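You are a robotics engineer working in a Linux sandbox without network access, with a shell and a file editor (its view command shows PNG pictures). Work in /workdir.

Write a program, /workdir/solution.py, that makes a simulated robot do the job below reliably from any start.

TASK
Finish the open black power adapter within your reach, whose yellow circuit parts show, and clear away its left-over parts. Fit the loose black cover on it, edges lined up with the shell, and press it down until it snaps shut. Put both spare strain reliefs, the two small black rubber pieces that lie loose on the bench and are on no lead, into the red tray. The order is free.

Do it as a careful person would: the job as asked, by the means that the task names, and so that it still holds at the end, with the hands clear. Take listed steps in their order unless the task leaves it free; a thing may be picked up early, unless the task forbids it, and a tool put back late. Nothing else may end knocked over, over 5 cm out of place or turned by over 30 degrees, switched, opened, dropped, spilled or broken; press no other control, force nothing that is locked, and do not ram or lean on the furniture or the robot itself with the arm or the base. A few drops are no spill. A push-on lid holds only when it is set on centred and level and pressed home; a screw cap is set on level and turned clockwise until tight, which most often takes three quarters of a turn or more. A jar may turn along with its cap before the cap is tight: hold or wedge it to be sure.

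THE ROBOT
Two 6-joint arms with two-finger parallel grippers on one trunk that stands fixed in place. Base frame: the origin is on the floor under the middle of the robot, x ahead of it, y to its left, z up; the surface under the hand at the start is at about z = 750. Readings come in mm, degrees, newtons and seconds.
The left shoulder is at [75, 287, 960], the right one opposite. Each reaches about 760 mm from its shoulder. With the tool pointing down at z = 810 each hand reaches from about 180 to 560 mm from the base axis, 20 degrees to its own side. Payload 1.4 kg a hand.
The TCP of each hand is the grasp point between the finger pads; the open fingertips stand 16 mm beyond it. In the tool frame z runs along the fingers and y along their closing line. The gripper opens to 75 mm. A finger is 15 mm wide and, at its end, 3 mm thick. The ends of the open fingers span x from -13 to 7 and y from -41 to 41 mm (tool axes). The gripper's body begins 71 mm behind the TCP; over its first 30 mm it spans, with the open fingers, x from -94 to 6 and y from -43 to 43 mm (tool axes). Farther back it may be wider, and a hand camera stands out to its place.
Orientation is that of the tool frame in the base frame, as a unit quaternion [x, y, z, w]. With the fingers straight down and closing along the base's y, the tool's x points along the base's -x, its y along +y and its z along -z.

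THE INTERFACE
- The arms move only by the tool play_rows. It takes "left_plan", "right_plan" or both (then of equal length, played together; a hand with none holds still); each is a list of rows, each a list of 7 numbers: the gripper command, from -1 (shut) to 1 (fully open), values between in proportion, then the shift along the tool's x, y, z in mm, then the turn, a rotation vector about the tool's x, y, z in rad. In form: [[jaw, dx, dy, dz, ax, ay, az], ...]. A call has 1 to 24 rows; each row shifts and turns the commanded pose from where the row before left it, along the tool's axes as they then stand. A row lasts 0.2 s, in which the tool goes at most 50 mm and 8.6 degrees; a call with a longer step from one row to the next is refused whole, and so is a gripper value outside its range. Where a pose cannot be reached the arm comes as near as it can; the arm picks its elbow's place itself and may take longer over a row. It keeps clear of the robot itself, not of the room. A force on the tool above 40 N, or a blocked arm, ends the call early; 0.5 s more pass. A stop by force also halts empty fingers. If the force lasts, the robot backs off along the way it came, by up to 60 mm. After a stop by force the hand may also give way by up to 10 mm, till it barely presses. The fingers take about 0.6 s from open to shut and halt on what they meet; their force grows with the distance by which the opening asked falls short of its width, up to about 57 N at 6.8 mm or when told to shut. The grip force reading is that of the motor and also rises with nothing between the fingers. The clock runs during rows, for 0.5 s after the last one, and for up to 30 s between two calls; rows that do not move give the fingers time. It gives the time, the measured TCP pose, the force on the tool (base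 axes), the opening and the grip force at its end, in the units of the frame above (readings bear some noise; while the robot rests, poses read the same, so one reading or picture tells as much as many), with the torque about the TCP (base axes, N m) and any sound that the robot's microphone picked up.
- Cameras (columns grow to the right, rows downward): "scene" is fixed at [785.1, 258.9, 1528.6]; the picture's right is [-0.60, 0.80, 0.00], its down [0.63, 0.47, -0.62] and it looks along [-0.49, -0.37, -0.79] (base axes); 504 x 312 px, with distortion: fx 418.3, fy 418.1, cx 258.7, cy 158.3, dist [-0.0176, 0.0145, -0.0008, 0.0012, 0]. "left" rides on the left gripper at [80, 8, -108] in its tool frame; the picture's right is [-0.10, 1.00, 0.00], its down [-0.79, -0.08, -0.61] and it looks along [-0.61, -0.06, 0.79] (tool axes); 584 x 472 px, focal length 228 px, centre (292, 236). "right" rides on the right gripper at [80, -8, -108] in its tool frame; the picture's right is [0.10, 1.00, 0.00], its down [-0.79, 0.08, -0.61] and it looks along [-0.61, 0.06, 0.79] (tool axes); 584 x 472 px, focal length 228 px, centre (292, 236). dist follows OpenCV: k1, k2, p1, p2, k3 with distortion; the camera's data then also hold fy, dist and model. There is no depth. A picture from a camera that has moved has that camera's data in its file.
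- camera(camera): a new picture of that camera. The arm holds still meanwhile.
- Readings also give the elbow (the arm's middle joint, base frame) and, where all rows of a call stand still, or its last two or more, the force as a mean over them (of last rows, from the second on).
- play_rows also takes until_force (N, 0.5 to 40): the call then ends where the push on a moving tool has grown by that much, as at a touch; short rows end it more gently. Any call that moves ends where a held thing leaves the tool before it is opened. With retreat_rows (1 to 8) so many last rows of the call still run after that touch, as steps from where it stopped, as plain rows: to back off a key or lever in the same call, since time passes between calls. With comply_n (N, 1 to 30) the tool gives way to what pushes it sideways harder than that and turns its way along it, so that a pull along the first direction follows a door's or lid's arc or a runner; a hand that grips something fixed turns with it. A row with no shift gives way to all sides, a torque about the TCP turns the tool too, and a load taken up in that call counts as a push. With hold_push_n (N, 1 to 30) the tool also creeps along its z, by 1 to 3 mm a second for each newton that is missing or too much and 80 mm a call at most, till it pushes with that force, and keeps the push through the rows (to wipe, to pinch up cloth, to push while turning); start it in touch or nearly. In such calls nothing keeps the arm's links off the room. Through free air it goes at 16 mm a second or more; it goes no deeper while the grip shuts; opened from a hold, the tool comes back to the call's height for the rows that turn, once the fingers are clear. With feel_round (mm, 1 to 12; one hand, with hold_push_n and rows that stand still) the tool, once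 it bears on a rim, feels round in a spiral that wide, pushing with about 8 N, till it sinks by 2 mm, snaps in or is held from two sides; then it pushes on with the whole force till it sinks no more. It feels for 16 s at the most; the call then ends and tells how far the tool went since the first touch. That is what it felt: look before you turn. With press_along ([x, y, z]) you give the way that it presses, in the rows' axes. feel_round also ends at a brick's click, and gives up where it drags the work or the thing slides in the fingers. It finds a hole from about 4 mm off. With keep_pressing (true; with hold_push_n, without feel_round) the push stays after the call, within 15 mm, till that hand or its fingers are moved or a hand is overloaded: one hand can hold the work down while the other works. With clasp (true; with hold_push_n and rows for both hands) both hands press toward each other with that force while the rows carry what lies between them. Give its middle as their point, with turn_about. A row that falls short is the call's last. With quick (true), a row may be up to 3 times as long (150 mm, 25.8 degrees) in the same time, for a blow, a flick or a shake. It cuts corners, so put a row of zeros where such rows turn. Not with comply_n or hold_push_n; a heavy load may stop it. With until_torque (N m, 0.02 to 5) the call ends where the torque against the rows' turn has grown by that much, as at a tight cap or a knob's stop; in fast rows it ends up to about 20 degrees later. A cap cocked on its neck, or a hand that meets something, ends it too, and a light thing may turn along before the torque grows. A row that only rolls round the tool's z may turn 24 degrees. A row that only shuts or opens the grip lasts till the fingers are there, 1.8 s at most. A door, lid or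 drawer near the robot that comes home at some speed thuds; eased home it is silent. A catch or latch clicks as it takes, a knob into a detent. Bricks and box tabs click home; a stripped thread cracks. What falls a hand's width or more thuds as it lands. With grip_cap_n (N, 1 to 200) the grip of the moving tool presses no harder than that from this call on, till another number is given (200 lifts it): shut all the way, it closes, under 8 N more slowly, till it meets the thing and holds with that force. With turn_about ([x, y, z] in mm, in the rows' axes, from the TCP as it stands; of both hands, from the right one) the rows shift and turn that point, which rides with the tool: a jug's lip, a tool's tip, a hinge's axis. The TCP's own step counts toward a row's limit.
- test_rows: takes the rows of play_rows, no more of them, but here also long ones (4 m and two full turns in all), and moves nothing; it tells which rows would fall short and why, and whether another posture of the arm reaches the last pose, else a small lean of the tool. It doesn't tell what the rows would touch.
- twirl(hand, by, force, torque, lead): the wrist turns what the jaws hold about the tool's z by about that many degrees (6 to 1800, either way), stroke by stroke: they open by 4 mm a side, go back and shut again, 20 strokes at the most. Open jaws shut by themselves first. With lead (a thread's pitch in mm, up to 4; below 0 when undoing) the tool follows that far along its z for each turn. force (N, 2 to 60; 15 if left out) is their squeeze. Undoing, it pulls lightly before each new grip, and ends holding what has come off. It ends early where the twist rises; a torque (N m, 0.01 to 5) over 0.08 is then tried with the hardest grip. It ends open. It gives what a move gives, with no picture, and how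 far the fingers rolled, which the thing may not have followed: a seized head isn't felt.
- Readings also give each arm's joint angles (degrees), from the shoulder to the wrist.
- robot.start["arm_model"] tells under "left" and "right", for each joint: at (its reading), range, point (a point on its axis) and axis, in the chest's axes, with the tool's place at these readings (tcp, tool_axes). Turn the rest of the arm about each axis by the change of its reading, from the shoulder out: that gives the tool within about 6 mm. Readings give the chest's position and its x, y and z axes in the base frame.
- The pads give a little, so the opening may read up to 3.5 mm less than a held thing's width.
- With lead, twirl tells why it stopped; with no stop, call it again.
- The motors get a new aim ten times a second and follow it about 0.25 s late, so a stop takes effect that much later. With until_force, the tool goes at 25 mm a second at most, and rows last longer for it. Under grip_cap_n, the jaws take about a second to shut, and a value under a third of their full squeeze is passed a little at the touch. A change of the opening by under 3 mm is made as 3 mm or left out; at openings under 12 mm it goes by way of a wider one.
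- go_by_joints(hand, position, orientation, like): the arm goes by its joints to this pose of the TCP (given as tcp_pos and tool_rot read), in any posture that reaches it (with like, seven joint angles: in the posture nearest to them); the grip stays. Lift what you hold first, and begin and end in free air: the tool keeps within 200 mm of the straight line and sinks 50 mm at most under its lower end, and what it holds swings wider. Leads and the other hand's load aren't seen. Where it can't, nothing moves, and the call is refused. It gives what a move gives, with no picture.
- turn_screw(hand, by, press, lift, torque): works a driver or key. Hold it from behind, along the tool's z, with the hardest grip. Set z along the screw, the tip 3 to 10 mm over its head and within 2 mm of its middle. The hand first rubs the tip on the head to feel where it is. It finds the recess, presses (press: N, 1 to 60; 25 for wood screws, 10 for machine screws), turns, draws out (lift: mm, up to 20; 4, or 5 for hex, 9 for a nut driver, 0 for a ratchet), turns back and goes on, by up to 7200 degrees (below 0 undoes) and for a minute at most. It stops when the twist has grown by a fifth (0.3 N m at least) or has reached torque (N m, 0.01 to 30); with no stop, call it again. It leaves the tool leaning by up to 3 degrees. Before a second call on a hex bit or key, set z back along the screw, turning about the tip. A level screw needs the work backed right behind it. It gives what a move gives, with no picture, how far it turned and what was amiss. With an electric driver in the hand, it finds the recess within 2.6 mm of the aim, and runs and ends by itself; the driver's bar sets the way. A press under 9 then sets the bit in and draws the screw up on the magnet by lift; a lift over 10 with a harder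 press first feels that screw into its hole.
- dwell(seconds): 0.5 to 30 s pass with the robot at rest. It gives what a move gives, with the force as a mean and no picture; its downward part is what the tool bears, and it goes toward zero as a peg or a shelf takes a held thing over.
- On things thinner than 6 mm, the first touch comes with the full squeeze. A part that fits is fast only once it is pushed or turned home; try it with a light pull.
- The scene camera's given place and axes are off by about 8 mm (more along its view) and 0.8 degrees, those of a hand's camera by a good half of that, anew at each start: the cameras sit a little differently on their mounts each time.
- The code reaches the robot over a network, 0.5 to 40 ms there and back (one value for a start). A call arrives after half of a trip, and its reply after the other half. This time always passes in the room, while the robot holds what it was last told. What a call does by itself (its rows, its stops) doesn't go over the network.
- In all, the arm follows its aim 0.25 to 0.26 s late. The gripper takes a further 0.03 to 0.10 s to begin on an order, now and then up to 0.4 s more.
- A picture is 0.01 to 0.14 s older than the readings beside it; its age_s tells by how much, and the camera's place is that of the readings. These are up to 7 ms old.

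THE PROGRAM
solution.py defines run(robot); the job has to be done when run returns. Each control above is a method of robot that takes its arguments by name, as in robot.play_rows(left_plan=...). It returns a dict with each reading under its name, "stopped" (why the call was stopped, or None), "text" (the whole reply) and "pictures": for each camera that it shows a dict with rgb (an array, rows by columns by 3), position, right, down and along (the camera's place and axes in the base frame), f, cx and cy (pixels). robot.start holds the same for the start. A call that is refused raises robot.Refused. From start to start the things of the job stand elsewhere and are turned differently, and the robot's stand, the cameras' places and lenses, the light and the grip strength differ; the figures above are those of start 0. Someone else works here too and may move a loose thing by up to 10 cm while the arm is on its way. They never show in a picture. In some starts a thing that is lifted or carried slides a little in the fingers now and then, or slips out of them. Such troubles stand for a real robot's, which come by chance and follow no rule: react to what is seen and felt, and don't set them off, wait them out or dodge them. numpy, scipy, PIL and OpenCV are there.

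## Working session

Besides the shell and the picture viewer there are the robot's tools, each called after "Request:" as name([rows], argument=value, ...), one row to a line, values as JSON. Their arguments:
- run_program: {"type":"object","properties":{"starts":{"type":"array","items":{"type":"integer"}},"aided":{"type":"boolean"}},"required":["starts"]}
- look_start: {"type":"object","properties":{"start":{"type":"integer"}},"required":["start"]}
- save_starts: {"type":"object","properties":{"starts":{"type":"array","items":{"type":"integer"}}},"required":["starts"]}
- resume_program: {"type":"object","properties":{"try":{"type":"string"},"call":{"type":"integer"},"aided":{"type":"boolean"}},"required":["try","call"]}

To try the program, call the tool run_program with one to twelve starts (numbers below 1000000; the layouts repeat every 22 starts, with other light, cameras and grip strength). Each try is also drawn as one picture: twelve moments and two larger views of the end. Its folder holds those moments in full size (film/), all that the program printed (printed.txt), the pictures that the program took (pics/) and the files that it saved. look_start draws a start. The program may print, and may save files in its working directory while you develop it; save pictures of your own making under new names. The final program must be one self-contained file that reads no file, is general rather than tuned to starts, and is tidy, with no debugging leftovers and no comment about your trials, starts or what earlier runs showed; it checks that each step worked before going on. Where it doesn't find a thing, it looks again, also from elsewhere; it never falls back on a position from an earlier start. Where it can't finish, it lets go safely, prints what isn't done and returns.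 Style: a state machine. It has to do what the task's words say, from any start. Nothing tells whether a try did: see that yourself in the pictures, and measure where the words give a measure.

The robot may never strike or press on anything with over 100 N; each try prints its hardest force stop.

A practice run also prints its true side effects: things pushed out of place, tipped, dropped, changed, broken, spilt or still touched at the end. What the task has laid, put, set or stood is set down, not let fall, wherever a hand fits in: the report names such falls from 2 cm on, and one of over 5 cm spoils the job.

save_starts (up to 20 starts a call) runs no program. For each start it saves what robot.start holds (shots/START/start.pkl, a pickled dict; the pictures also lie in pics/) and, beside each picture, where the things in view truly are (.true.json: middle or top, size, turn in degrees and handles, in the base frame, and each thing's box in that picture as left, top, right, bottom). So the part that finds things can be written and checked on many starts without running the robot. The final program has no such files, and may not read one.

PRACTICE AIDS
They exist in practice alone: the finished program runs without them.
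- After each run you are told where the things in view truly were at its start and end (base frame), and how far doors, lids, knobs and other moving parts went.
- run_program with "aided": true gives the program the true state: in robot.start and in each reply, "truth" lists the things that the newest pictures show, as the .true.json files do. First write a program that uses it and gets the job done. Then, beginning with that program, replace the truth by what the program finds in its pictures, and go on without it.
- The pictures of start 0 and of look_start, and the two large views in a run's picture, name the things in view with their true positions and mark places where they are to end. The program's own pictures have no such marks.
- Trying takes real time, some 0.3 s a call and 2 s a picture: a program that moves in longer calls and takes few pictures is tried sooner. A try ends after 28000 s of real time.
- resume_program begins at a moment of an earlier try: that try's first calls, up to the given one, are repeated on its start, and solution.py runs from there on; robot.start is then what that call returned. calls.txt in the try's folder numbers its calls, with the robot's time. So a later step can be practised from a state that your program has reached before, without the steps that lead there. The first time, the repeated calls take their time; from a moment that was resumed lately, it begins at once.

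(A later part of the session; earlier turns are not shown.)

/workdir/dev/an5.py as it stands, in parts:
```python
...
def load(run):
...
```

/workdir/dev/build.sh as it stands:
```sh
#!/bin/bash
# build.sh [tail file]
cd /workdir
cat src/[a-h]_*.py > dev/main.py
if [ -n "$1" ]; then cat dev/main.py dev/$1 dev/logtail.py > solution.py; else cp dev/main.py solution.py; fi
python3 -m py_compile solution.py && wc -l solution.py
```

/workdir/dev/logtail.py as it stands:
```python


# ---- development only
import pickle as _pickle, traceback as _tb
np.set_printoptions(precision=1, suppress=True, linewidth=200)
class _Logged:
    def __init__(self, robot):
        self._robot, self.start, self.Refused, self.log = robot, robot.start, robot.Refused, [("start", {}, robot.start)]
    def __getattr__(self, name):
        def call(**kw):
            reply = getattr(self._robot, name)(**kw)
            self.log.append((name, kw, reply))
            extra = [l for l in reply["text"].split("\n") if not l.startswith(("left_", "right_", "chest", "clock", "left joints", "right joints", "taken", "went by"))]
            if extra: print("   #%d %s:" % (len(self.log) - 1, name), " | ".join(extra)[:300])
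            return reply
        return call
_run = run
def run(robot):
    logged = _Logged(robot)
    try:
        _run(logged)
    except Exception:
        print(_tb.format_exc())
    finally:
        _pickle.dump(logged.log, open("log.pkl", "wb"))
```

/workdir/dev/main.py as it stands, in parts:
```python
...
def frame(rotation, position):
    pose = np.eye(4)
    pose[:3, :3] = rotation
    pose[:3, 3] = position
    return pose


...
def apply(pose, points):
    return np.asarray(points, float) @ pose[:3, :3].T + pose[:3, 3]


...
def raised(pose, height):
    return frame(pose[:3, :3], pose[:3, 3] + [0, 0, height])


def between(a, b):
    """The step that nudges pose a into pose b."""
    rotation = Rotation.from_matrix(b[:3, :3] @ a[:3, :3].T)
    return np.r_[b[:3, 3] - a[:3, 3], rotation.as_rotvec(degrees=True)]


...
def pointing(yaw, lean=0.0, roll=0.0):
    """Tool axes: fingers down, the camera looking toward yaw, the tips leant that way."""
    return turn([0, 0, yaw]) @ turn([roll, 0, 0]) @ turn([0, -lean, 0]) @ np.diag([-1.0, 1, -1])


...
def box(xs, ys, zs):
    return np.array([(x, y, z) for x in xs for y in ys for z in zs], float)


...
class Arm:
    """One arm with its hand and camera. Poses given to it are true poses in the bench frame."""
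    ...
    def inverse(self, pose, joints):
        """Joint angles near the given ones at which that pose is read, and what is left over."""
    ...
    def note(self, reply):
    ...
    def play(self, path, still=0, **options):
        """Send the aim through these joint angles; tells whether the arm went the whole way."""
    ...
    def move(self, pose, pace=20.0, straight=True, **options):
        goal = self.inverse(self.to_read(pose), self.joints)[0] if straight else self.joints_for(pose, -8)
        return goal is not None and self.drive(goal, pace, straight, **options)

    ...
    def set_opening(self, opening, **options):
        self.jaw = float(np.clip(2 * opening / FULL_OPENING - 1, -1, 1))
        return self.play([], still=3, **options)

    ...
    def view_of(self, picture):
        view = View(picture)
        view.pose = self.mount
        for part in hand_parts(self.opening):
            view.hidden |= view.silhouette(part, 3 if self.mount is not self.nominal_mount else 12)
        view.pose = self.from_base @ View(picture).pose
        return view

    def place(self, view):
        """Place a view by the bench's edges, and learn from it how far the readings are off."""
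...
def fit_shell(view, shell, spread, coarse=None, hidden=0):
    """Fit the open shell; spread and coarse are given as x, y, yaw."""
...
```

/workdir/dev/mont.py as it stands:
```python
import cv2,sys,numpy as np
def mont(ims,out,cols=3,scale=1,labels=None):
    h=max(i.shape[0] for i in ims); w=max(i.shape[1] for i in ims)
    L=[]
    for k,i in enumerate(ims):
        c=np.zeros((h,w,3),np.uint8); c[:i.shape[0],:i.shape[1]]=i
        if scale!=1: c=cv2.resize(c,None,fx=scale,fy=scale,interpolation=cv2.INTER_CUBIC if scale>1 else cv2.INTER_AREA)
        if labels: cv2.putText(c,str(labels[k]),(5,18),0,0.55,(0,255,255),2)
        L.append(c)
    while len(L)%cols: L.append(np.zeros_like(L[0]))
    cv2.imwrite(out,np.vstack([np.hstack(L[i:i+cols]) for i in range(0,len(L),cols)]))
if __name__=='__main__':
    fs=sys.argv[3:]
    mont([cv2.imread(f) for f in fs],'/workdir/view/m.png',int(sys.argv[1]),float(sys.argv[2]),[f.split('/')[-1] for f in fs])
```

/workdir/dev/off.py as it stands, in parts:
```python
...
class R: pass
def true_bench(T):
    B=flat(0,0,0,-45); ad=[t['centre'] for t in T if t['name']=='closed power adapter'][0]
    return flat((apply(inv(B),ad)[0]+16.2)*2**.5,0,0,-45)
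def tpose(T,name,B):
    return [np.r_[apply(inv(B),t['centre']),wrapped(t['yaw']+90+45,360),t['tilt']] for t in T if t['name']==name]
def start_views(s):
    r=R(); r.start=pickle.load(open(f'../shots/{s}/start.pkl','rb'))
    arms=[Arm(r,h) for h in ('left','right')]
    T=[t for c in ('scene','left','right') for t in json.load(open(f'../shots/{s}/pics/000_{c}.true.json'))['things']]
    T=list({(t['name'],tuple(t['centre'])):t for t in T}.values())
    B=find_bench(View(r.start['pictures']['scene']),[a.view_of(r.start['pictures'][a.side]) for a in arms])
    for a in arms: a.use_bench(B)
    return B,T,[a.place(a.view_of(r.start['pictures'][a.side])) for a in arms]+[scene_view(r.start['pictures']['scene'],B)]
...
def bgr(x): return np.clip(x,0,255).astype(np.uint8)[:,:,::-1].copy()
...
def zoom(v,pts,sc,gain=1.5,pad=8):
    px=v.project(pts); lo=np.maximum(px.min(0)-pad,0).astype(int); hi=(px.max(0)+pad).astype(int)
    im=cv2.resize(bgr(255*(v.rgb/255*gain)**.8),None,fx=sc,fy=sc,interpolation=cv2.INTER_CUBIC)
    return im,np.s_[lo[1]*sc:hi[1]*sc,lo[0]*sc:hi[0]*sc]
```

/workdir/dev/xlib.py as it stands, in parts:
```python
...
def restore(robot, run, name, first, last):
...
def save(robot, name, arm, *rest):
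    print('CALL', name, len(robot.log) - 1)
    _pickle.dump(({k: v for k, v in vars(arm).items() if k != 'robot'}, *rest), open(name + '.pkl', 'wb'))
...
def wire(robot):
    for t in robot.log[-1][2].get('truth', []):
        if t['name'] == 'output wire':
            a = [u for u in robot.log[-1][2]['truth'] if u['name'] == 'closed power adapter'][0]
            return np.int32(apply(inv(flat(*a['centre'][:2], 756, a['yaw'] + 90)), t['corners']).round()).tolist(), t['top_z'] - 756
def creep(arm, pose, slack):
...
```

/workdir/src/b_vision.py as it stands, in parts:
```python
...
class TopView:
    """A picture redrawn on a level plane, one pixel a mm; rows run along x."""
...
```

```bash
cd /workdir/dev; cat >> xlib.py <<'EOF'
class Tuck:
    def __init__(self, robot):
        self.robot = robot
        self.arm, self.shell, self.cover, self.lean = restore(robot, '028_start3', 'low', 12, 12)
    def at(self, x, y, h, roll=0):
        """lowest corner of the inner face of the -y finger"""
        return self.shell @ frame(pointing(0, self.lean, roll), [x, y, h]) @ frame(np.eye(3), [-6, self.arm.opening / 2, -16])
    def look(self, t=''):
        arm = self.arm
        v = arm.look(); sh, s = fit_shell(v, self.shell, [2, 4, 1], [1, 4, 0]); print(t, 'shell', between(self.shell, sh)[[0, 1, 5]], round(s, 2), 'tip', apply(inv(sh) @ arm.pose, [6, -arm.opening / 2, 16]), 'F', arm.force[2], wire(self.robot))
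        if s > .4: self.shell = sh
    def go(self, x, y, h, slack=(1.5, 1, .5)):
        n = creep(self.arm, self.at(x, y, h), slack); self.look('go %s' % n)
    def close(self, w):
        self.arm.set_opening(w); self.look('w%d' % w)
    def end(self):
        self.arm.move(raised(self.arm.pose, 25), 8); self.look('up'); self.arm.set_opening(75); self.arm.move(self.at(-42, 15, 50)); self.look('side')
EOF
cat xlib.py - > x14.py <<'EOF'
def run(robot):
    t = Tuck(robot); t.arm.play([], still=1, grip_cap_n=200)
    t.go(-43, -31, 21.2); t.go(-43, -31, 21.2)
    save(robot, 'low', t.arm, t.shell, t.cover, t.lean)
    t.close(52); t.close(75); t.close(43); t.close(75); t.close(43)
    t.end()
EOF
./build.sh x14.py
```

```text
865 solution.py
```

Request:
resume_program(try="028_start3", call=30, aided=true)

```text
start 3: the program ran to its end; ended at 47 s after 38 calls; force stops 0; side effects: none; picture: runs/031_start3/film.png
truly, at the start (base frame, mm): closed power adapter middle [489.0, 14.0, 772.0], turned -133.0 degrees; spare strain relief middle [322.0, -55.0, 754.0], turned -36.0 degrees; red reject tray middle [559.0, -168.0, 775.0], turned -123.0 degrees; spare strain relief middle [404.0, -131.0, 760.0], turned -50.0 degrees; white rag middle [220.0, -131.0, 762.0], its own corners [[306.0, -111.0, 760.0], [252.0, -137.0, 753.0], [191.0, -226.0, 758.0], [138.0, -41.0, 742.0]], 49% lying open; output lead middle [420.0, 99.0, 756.0]; strain relief middle [435.0, 41.0, 773.0], turned -133.0 degrees; white rag middle [366.0, -364.0, 764.0], its own corners [[446.0, -328.0, 755.0], [387.0, -353.0, 751.0], [265.0, -423.0, 753.0], [365.0, -242.0, 751.0]], 40% lying open; coiled lead middle [471.0, 180.0, 755.0], turned 47.0 degrees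; plug lead middle [496.0, 226.0, 752.0]; adapter cover middle [559.0, 78.0, 765.0], turned -135.0 degrees; barrel plug middle [547.0, 260.0, 755.0], turned -135.0 degrees
truly, at the end (base frame, mm): closed power adapter middle [489.0, 14.0, 772.0], turned -133.0 degrees; spare strain relief middle [322.0, -55.0, 754.0], turned -36.0 degrees; red reject tray middle [559.0, -168.0, 775.0], turned -123.0 degrees; spare strain relief middle [404.0, -131.0, 760.0], turned -50.0 degrees; output wire middle [453.0, 30.0, 776.0]; adapter cover middle [559.0, 78.0, 765.0], turned -135.0 degrees; strain relief middle [435.0, 41.0, 773.0], turned -133.0 degrees; output lead middle [420.0, 99.0, 756.0]; coiled lead middle [471.0, 180.0, 755.0], turned 47.0 degrees; plug lead middle [496.0, 226.0, 752.0]; barrel plug middle [547.0, 260.0, 755.0], turned -135.0 degrees; white rag middle [220.0, -131.0, 762.0], its own corners [[306.0, -111.0, 760.0], [252.0, -137.0, 753.0], [191.0, -226.0, 758.0], [138.0, -41.0, 742.0]], 49% lying open; white rag middle [366.0, -364.0, 764.0], its own corners [[446.0, -328.0, 755.0], [387.0, -353.0, 751.0], [265.0, -423.0, 753.0], [365.0, -242.0, 751.0]], 40% lying open; aluminium profile middle [707.0, -240.0, 770.0], turned -133.0 degrees
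go 18 shell [-0.  -0.1 -0.2] 0.88 tip [-44.  -31.1  21.4] F 0.7 ([[-33, -25, 19], [-31, -15, 9], [-48, -16, 17], [-39, -28, 22]], 22.0)
go 0 shell [ 0.  0. -0.] 0.88 tip [-44.  -31.1  21.4] F -0.2 ([[-33, -25, 19], [-31, -15, 9], [-48, -16, 17], [-39, -28, 22]], 22.0)
CALL low 23
w52 shell [ 0.  -0.3  0. ] 0.88 tip [-44.1 -19.6  21.4] F -0.8 ([[-31, -15, 9], [-34, -9, 22], [-48, -16, 17], [-48, -16, 17]], 27.0)
w75 shell [-0.   0.3  0.1] 0.88 tip [-44.1 -31.   21.4] F -0.4 ([[-31, -15, 9], [-34, -9, 22], [-48, -16, 17], [-48, -16, 17]], 27.0)
w43 shell [-0.  -0.5  0.1] 0.99 tip [-44.1 -14.7  21.4] F -0.3 ([[-31, -15, 9], [-34, -9, 22], [-47, -17, 17], [-47, -17, 17]], 28.0)
w75 shell [-0.   0.4 -0.1] 0.88 tip [-44.  -31.   21.3] F -1.4 ([[-31, -15, 9], [-34, -9, 22], [-48, -16, 17], [-48, -16, 17]], 27.0)
w43 shell [ 0.  -0.4  0.1] 0.99 tip [-44.2 -14.7  21.4] F 0.1 ([[-31, -15, 9], [-34, -9, 22], [-47, -17, 17], [-47, -17, 17]], 28.0)
up shell [-0.   0.3  0. ] 0.87 tip [-44.2 -14.9  45.7] F -0.1 ([[-31, -15, 9], [-34, -9, 22], [-47, -17, 17], [-47, -17, 17]], 28.0)
side shell [ 4.5 -0.5 -0.4] 0.33 tip [-46.8  15.   50.6] F -0.4 ([[-31, -15, 9], [-34, -9, 22], [-47, -17, 17], [-47, -17, 17]], 28.0)
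```

```bash
cd /workdir/dev; cat > t12.py <<'EOF'
from off import *
import sys
V,shell,*_=pickle.load(open('../runs/028_start3/low.pkl','rb'))
ims=[];lab=[]
class Rb: pass
for run in sys.argv[1:]:
    arm=Arm.__new__(Arm); vars(arm).update(V)
    for i,(n,k,r) in enumerate(pickle.load(open(f'../runs/{run}/log.pkl','rb'))[1:],1):
        if n!='camera': arm.note(r); continue
        v=arm.place(arm.view_of(r['pictures']['left']))
        im,s=zoom(v,apply(shell,box((-62,-20),(-40,10),(10,25))),5); ims.append(im[s]); lab.append('%s %d w%.0f'%(run[:3],i,arm.opening))
mont(ims,'../view/m.png',5,1,lab)
EOF
python3 t12.py 031_start3
```

```text
(no output)
```

View /workdir/view/m.png

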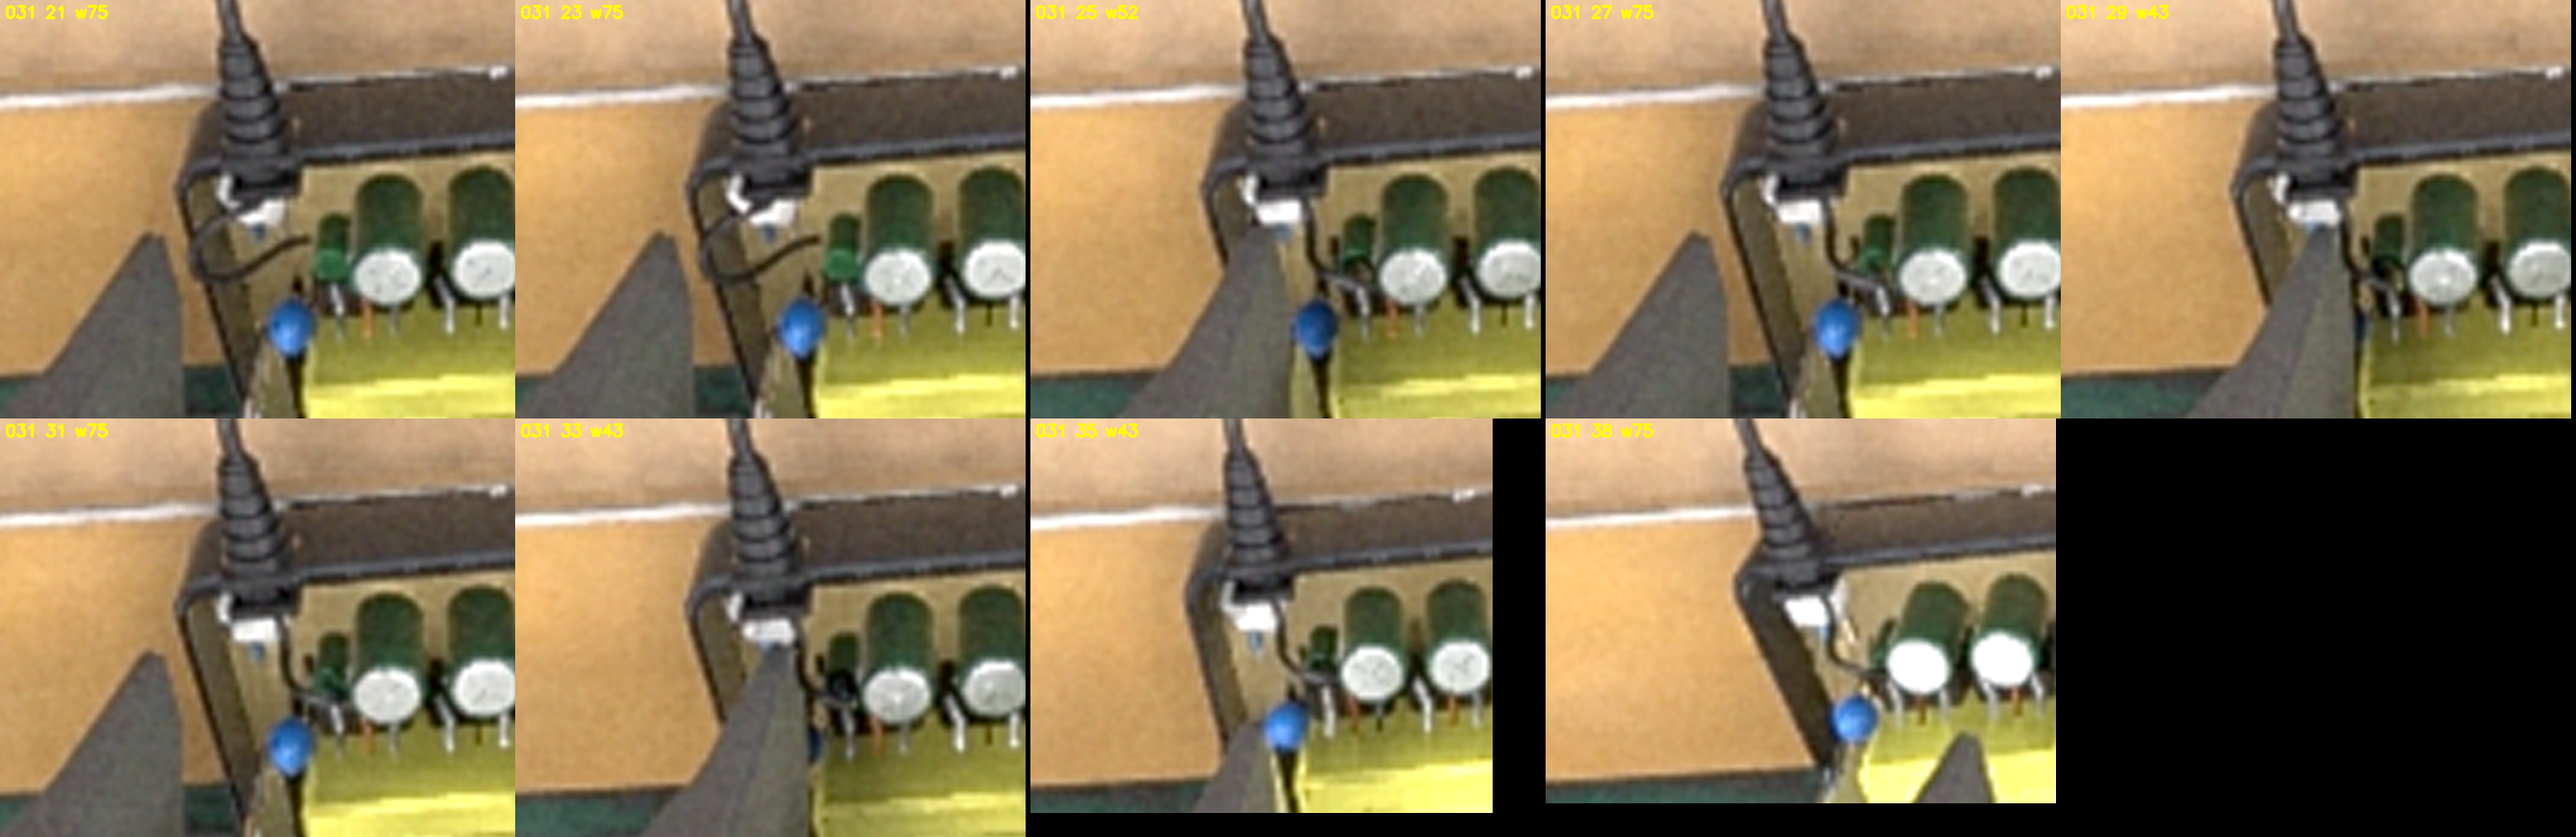

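```bash
cd /workdir/dev; cat > t14.py <<'EOF'
from off import *
out={}
for s in range(40):
    B,T,W=start_views(s); out[s]=(B,T,W)
    if s<22:
        f=lambda n:' '.join(str(np.int32(p[[0,1,2,3]].round())) for p in tpose(T,n,B))
        print(s,'B%.0f'%B[0,3],'ad',np.int32(tpose(T,'closed power adapter',B)[0][:2]),'rel',f('spare strain relief'),'tray',f('red reject tray'),'rag',[np.int32(p[:2]).tolist() for p in [apply(inv(B),t['centre']) for t in T if t['name']=='white rag']])
pickle.dump(out,open('starts.pkl','wb'))
EOF
time python3 t14.py
```

```text
0 B498 ad [-16   3] rel [-176  -76  754    5] [ -24 -147  760  -62] tray [159 -49 775   0] rag [[-98, -291], [170, -347]]
1 B574 ad [-19 -51] rel [-106 -116  754   37] [ -26 -145  760  157] tray [150 -66 775 177] rag [[-107, -342], [159, -404]]
2 B467 ad [ 5 25] rel [-94 -71 754 -25] [ 86 -89 760  94] tray [199  83 775   2] rag [[-81, -267], [186, -328]]
3 B489 ad [-10   9] rel [ -79 -157  754   99] [  32 -153  760   85] tray [168 -70 775  12] rag [[-97, -283], [170, -344]]
4 B441 ad [-26  43] rel [-195   35  754 -166] [-56 -42 760  52] tray [150  21 775   7] rag [[-108, -250], [159, -308]]
5 B487 ad [-8 11] rel [-169  -47  754  141] [ 62 -74 760  84] tray [177 -98 775  -8] rag [[-90, -282], [178, -339]]
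6 B420 ad [ -8 108] rel [-181   99  754  170] [ 55 -11 760  75] tray [166  67 775  -9] rag [[-102, -181], [164, -248]]
7 B563 ad [-11 -92] rel [-183  -70  754 -139] [  40 -288  760  -65] tray [ 151 -114  775    2] rag [[-99, -385], [168, -446]]
8 B446 ad [-30  38] rel [-170 -143  754   51] [  17 -154  760  145] tray [134  40 775   0] rag [[-112, -254], [155, -312]]
9 B580 ad [-24  -4] rel [ -96 -102  754  -35] [ -47 -101  760  -35] tray [ 144 -145  775    5] rag [[-111, -296], [155, -359]]
10 B495 ad [-14   5] rel [-157   -3  754  -54] [  22 -144  760   98] tray [147 -90 775   1] rag [[-101, -287], [166, -348]]
11 B412 ad [ -6 113] rel [-146  -29  754   30] [ 69  80 760  68] tray [168  62 775   0] rag [[-90, -179], [179, -236]]
12 B427 ad [-16  52] rel [ -4 -40 753 110] [ -53  -33  760 -106] tray [171  13 775   7] rag [[-103, -239], [163, -301]]
13 B570 ad [-17   2] rel [-111 -118  754  132] [ -58 -111  760 -112] tray [175 -53 775   0] rag [[-109, -288], [156, -354]]
14 B580 ad [ -23 -104] rel [-124 -283  754  127] [  22 -220  760  118] tray [160 -52 775   2] rag [[-111, -397], [156, -458]]
15 B484 ad [-6 63] rel [ 15 -71 753  72] [  41  -37  760 -175] tray [ 159  -33  775 -179] rag [[-93, -228], [174, -291]]
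16 B416 ad [-8 60] rel [-109    5  754  -51] [ 68 -32 760 -87] tray [166   6 775   0] rag [[-95, -231], [171, -293]]
17 B481 ad [-3 65] rel [-115  -48  754   11] [-29 -16 760 115] tray [ 161  -24  775 -179] rag [[-95, -225], [170, -292]]
18 B478 ad [-2 17] rel [-146 -121  754   50] [-14 -69 760  81] tray [ 187  -29  775 -176] rag [[-89, -275], [178, -336]]
19 B414 ad [ -4 112] rel [-95  75 754 116] [ 59 -76 760 167] tray [157  53 775 179] rag [[-98, -178], [168, -244]]
20 B438 ad [-24  44] rel [-164   76  754   58] [-38 -22 760 106] tray [164 -14 775   1] rag [[-111, -247], [155, -309]]
21 B506 ad [-22  47] rel [-115 -127  754   45] [  15 -151  760 -102] tray [ 169 -140  775  -91] rag [[-109, -244], [158, -307]]
real	1m20.748s
user	1m43.681s
sys	0m26.641s
```

```bash
cd /workdir/dev; cat > t15.py <<'EOF'
from off import *
S=pickle.load(open('starts.pkl','rb'))
ims=[]
for s in range(22):
    B,T,W=S[s]; TB=true_bench(T); ad=tpose(T,'closed power adapter',TB)[0]
    v=W[1]; top=TopView(v,757,xs=(-220,140),ys=(-330,170)); im=bgr(top.rgb*top.valid[...,None]).copy()
    dy=0
    for p in tpose(T,'spare strain relief',TB):
        cv2.circle(im,(int(p[1]+330),int(p[0]+220)),22,(255,0,255),1)
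    ims.append(im[::-1,::-1].copy())
    print(s,[np.int32(p[[0,1,3]]-[0,ad[1],0]).tolist() for p in tpose(T,'spare strain relief',TB)],int(ad[1]),v.placed)
mont(ims[:12],'../view/m.png',4,1,list(range(12)))
mont(ims[12:],'../view/m2.png',4,1,list(range(12,22)))
EOF
python3 t15.py
```

```text
0 [[-177, -76, 5], [-26, -149, -62]] 3 True
1 [[-102, -65, 37], [-22, -94, 157]] -47 True
2 [[-115, -96, -25], [64, -114, 94]] 3 True
3 [[-85, -166, 99], [26, -162, 85]] 3 True
4 [[-185, -4, -166], [-47, -84, 52]] 53 True
5 [[-178, -55, 141], [53, -86, 84]] 3 True
6 [[-188, -12, 170], [49, -118, 75]] 102 True
7 [[-187, 22, -139], [35, -195, -65]] -96 True
8 [[-159, -179, 51], [27, -193, 145]] 53 True
9 [[-87, -96, -35], [-38, -96, -35]] 3 True
10 [[-159, -8, -54], [19, -149, 98]] 3 True
11 [[-157, -140, 30], [58, -35, 68]] 102 True
12 [[-4, -92, 110], [-52, -86, -106]] 53 True
13 [[-107, -122, 132], [-55, -113, -112]] 3 True
14 [[-116, -178, 127], [29, -115, 118]] -96 True
15 [[5, -134, 72], [31, -99, -175]] 53 True
16 [[-117, -55, -51], [60, -93, -87]] 53 True
17 [[-125, -115, 11], [-40, -82, 115]] 53 True
18 [[-160, -138, 50], [-28, -86, 81]] 3 True
19 [[-106, -38, 116], [50, -187, 167]] 102 True
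20 [[-156, 31, 58], [-30, -66, 106]] 53 True
21 [[-109, -173, 45], [20, -197, -102]] 53 True
```

View /workdir/view/m.png

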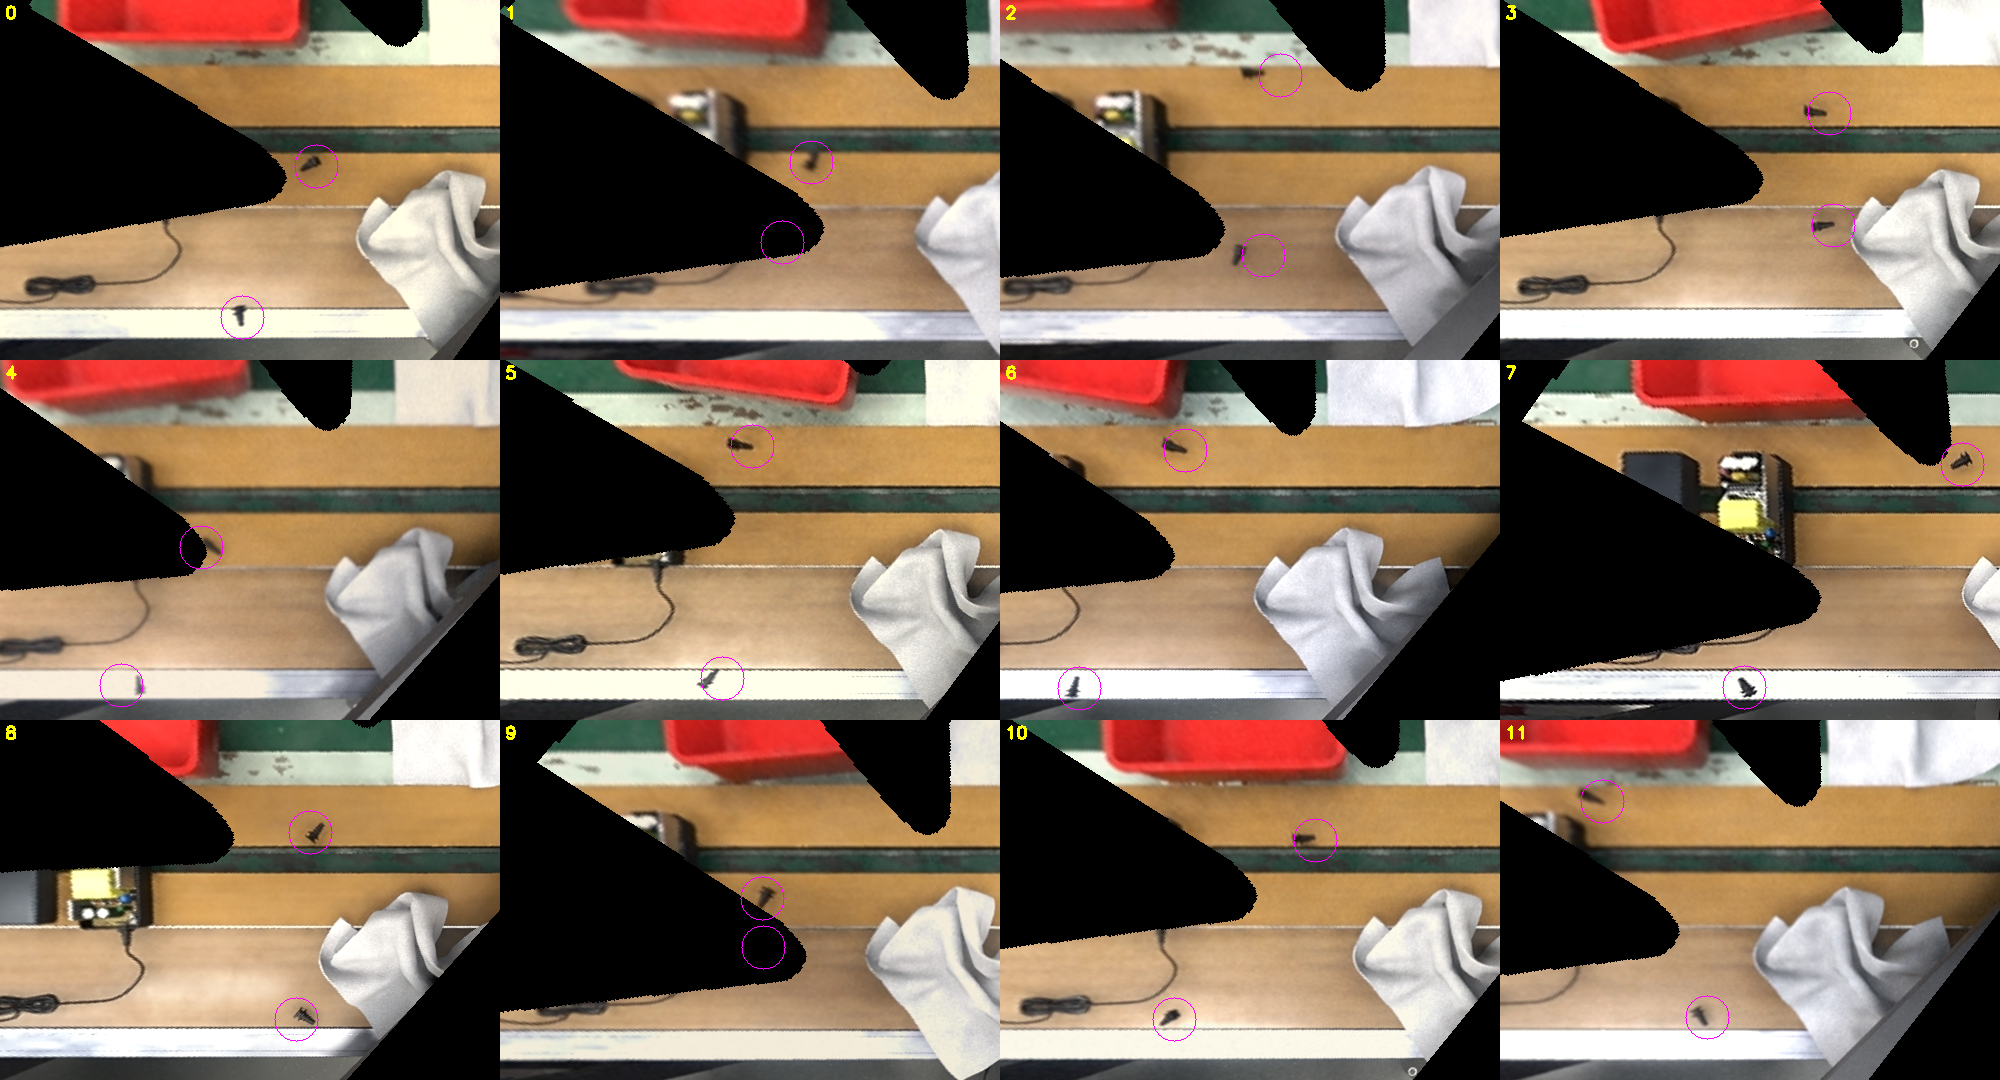

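View /workdir/view/m2.png

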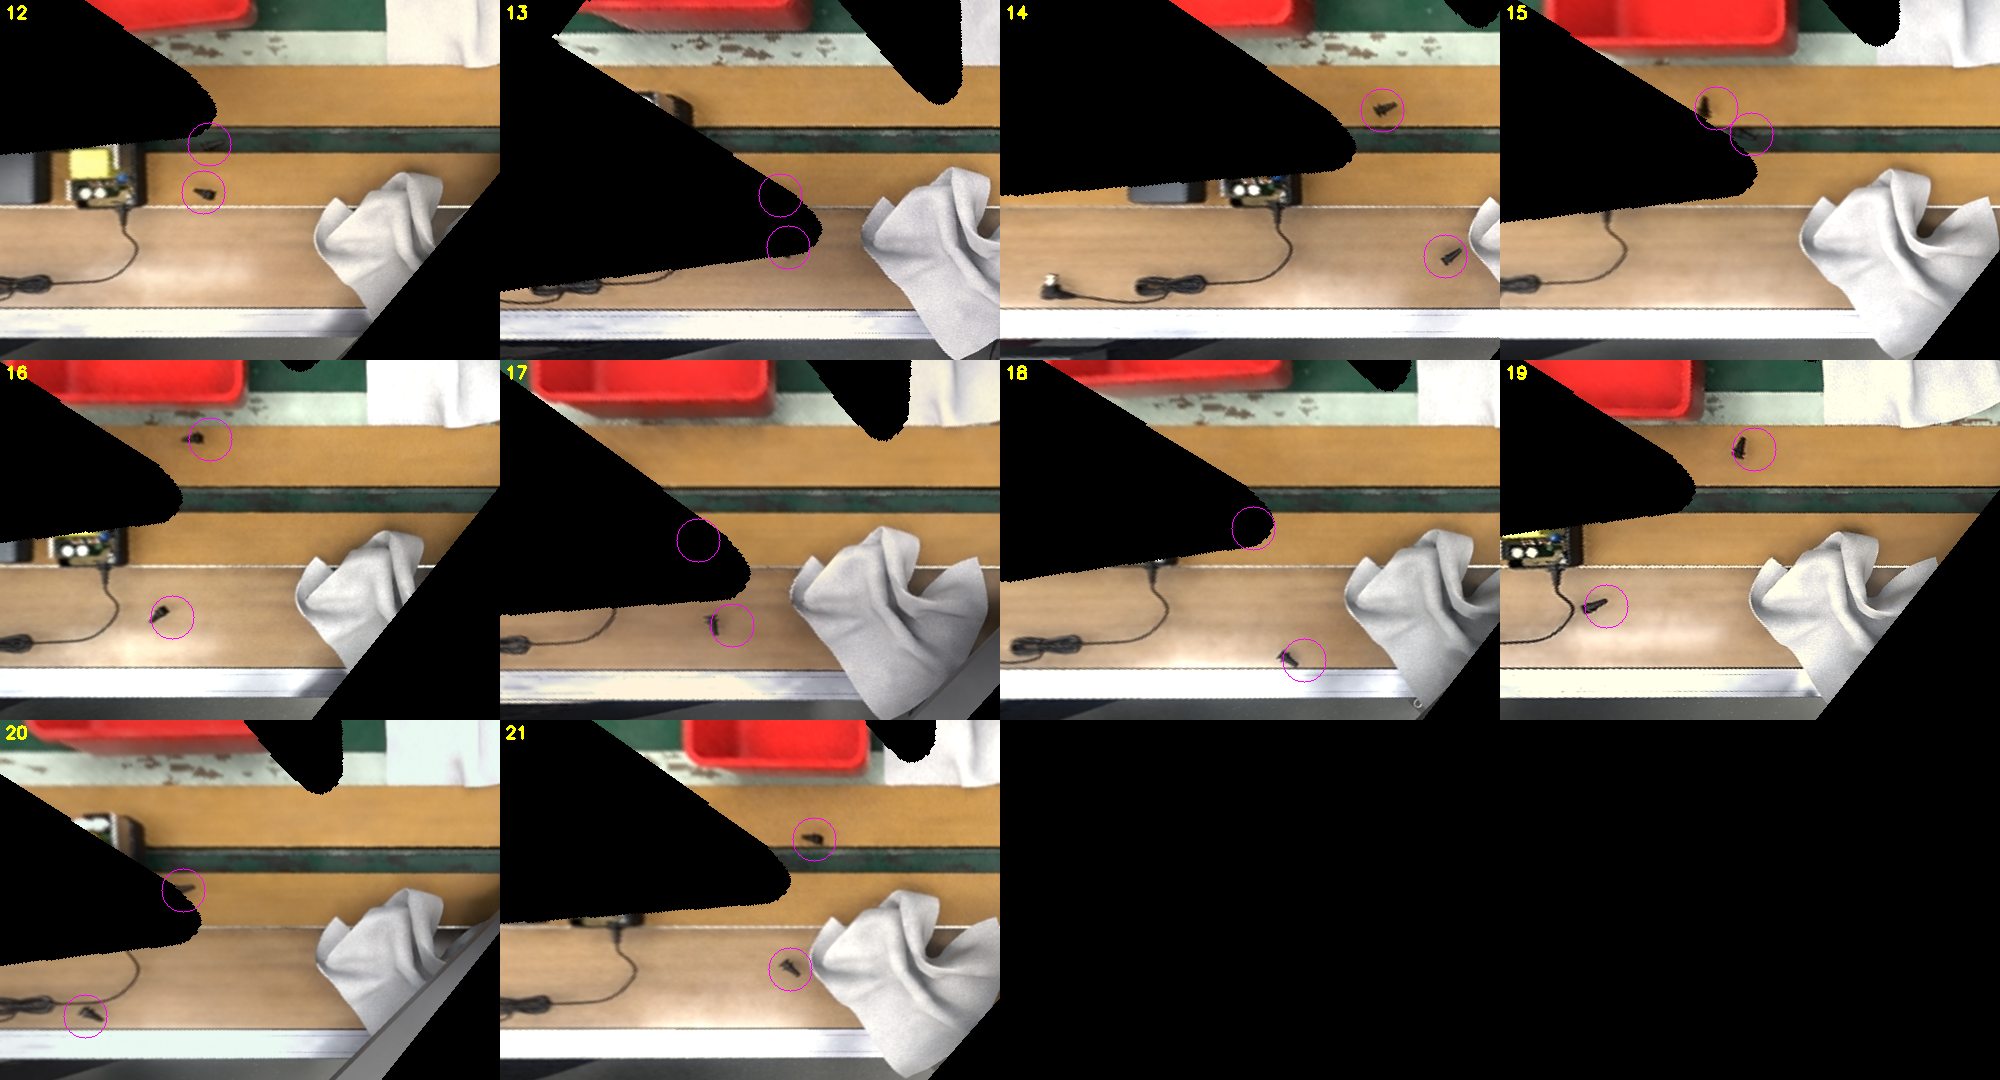

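```bash
cd /workdir/dev; python3 - <<'EOF'
import cv2
from mont import mont
ims=[cv2.resize(cv2.imread(f'../shots/{s}/pics/000_{c}.png'),None,fx=1.3,fy=1.3) for s in (7,12) for c in ('scene','left','right')]
mont(ims,'../view/m.png',3,1)
EOF
```

```text
(no output)
```

View /workdir/view/m.png

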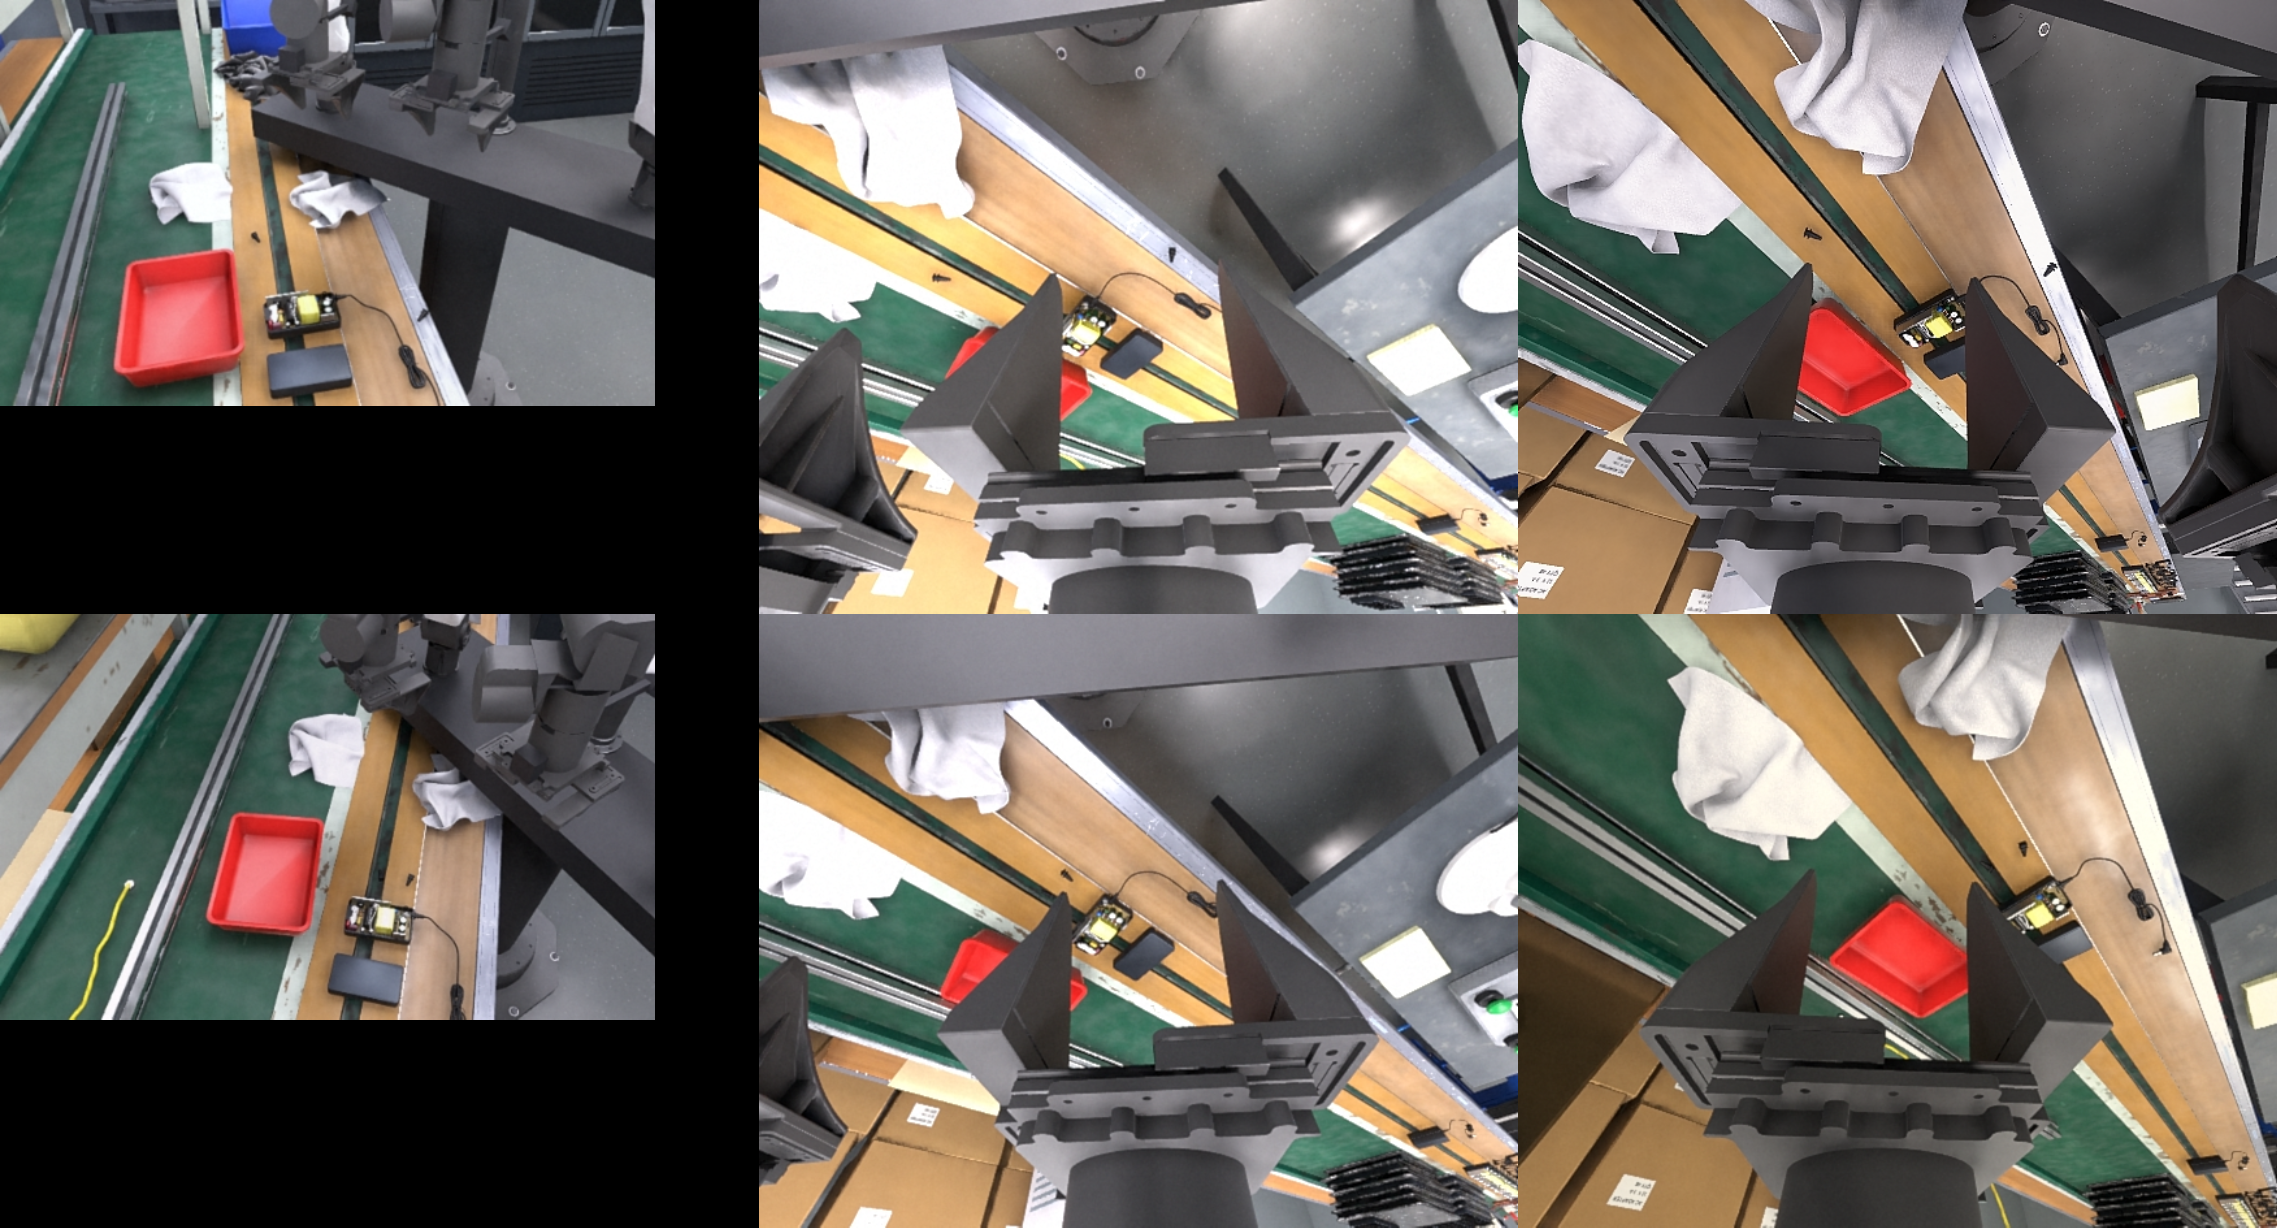

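```bash
cd /workdir/dev; cat > t16.py <<'EOF'
from off import *
import glob,os
np.set_printoptions(precision=2)
for d in sorted(glob.glob('../runs/0*')):
    if not os.path.exists(d+'/log.pkl'): continue
    L=pickle.load(open(d+'/log.pkl','rb'))
    if 'arm_model' not in L[0][2] or L[0][2].get('clock',0)>0: continue
    r=R(); r.start=L[0][2]
    for side in ('left','right'):
        arm=Arm(r,side); c=arm.read_pose; aim=arm.aim; D=[]
        for n,k,rep in L[1:]:
            if n not in('play_rows','go_by_joints') or not isinstance(k,dict): continue
            q0=arm.joints.copy(); arm.note(rep)
            if n=='go_by_joints':
                if k['hand']==side: c=frame(Rotation.from_quat(k['orientation']).as_matrix(),k['position']); aim=arm.joints
                continue
            if side+'_plan' not in k: continue
            for row in k[side+'_plan']: c=c@frame(Rotation.from_rotvec(row[4:]).as_matrix(),row[1:4])
            if rep['stopped'] or 'out of reach' in rep['text']: c=arm.read_pose; continue
            aim=arm.inverse(c,arm.joints)[0]
            if abs(arm.force[2])<4.5: D.append(np.r_[arm.joints-q0,aim-arm.joints])
        D=np.array(D)
        if len(D)>8:
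            f=lambda j,s:np.median(D[D[:,j]*s>.5,6+j]) if (D[:,j]*s>.5).any() else np.nan
            print(d[8:],side,len(D),' '.join('%5.2f/%5.2f'%(f(j,-1),f(j,1)) for j in range(6)))
EOF
python3 t16.py
```

```text
007_start0 left 41 -0.23/ 0.12 -0.96/ 0.37  0.40/ 0.03 -0.27/-0.30 -0.35/ 0.45 -0.47/ 0.19
008_start0 left 123 -0.21/  nan -1.01/ 0.42 -0.03/ 0.70 -0.69/ 0.02 -0.46/  nan -0.28/  nan
009_start1 left 51 -0.24/ 0.14 -0.84/ 1.07 -0.78/-0.18 -0.31/ 0.60 -0.37/ 0.34 -0.35/ 0.27
009_start2 left 51 -0.17/ 0.16 -0.68/ 0.96 -1.17/ 0.04 -0.04/ 0.68 -0.14/ 0.35 -0.23/ 0.33
011_start1 left 64 -0.11/ 0.04 -0.89/ 0.74 -1.02/ 0.30 -0.28/ 0.57 -0.22/ 0.17  0.11/ 0.21
011_start3 left 64 -0.05/ 0.12 -0.77/ 0.60 -0.17/ 0.02  0.07/ 0.31 -0.15/ 0.19 -0.07/ 0.21
012_start3 left 240 -0.19/ 0.14 -0.94/ 0.91 -0.91/ 0.12 -0.08/ 0.65 -0.25/ 0.36 -0.19/ 0.23
013_start3 left 22 -0.21/ 0.23 -1.48/ 0.63 -0.08/ 0.21 -0.15/ 0.22 -0.22/-0.19 -0.21/ 0.24
015_start11 left 31 -0.16/ 0.11 -0.77/ 0.62 -0.47/ 0.31 -0.19/ 0.36 -0.26/ 0.22 -0.21/ 0.33
015_start6 left 31 -0.24/ 0.21 -1.21/ 0.69 -0.50/ 0.46 -0.19/ 0.14 -0.14/ 0.39 -0.15/ 0.34
016_start3 left 28 -0.18/ 0.23 -1.14/ 0.62  0.02/ 0.28 -0.37/-0.06 -0.22/ 0.28 -0.19/ 0.08
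022_start3 left 19 -0.06/ 0.27 -0.80/ 0.66 -0.57/ 0.66 -0.26/ 0.63 -0.14/ 0.24  0.06/ 0.28
```

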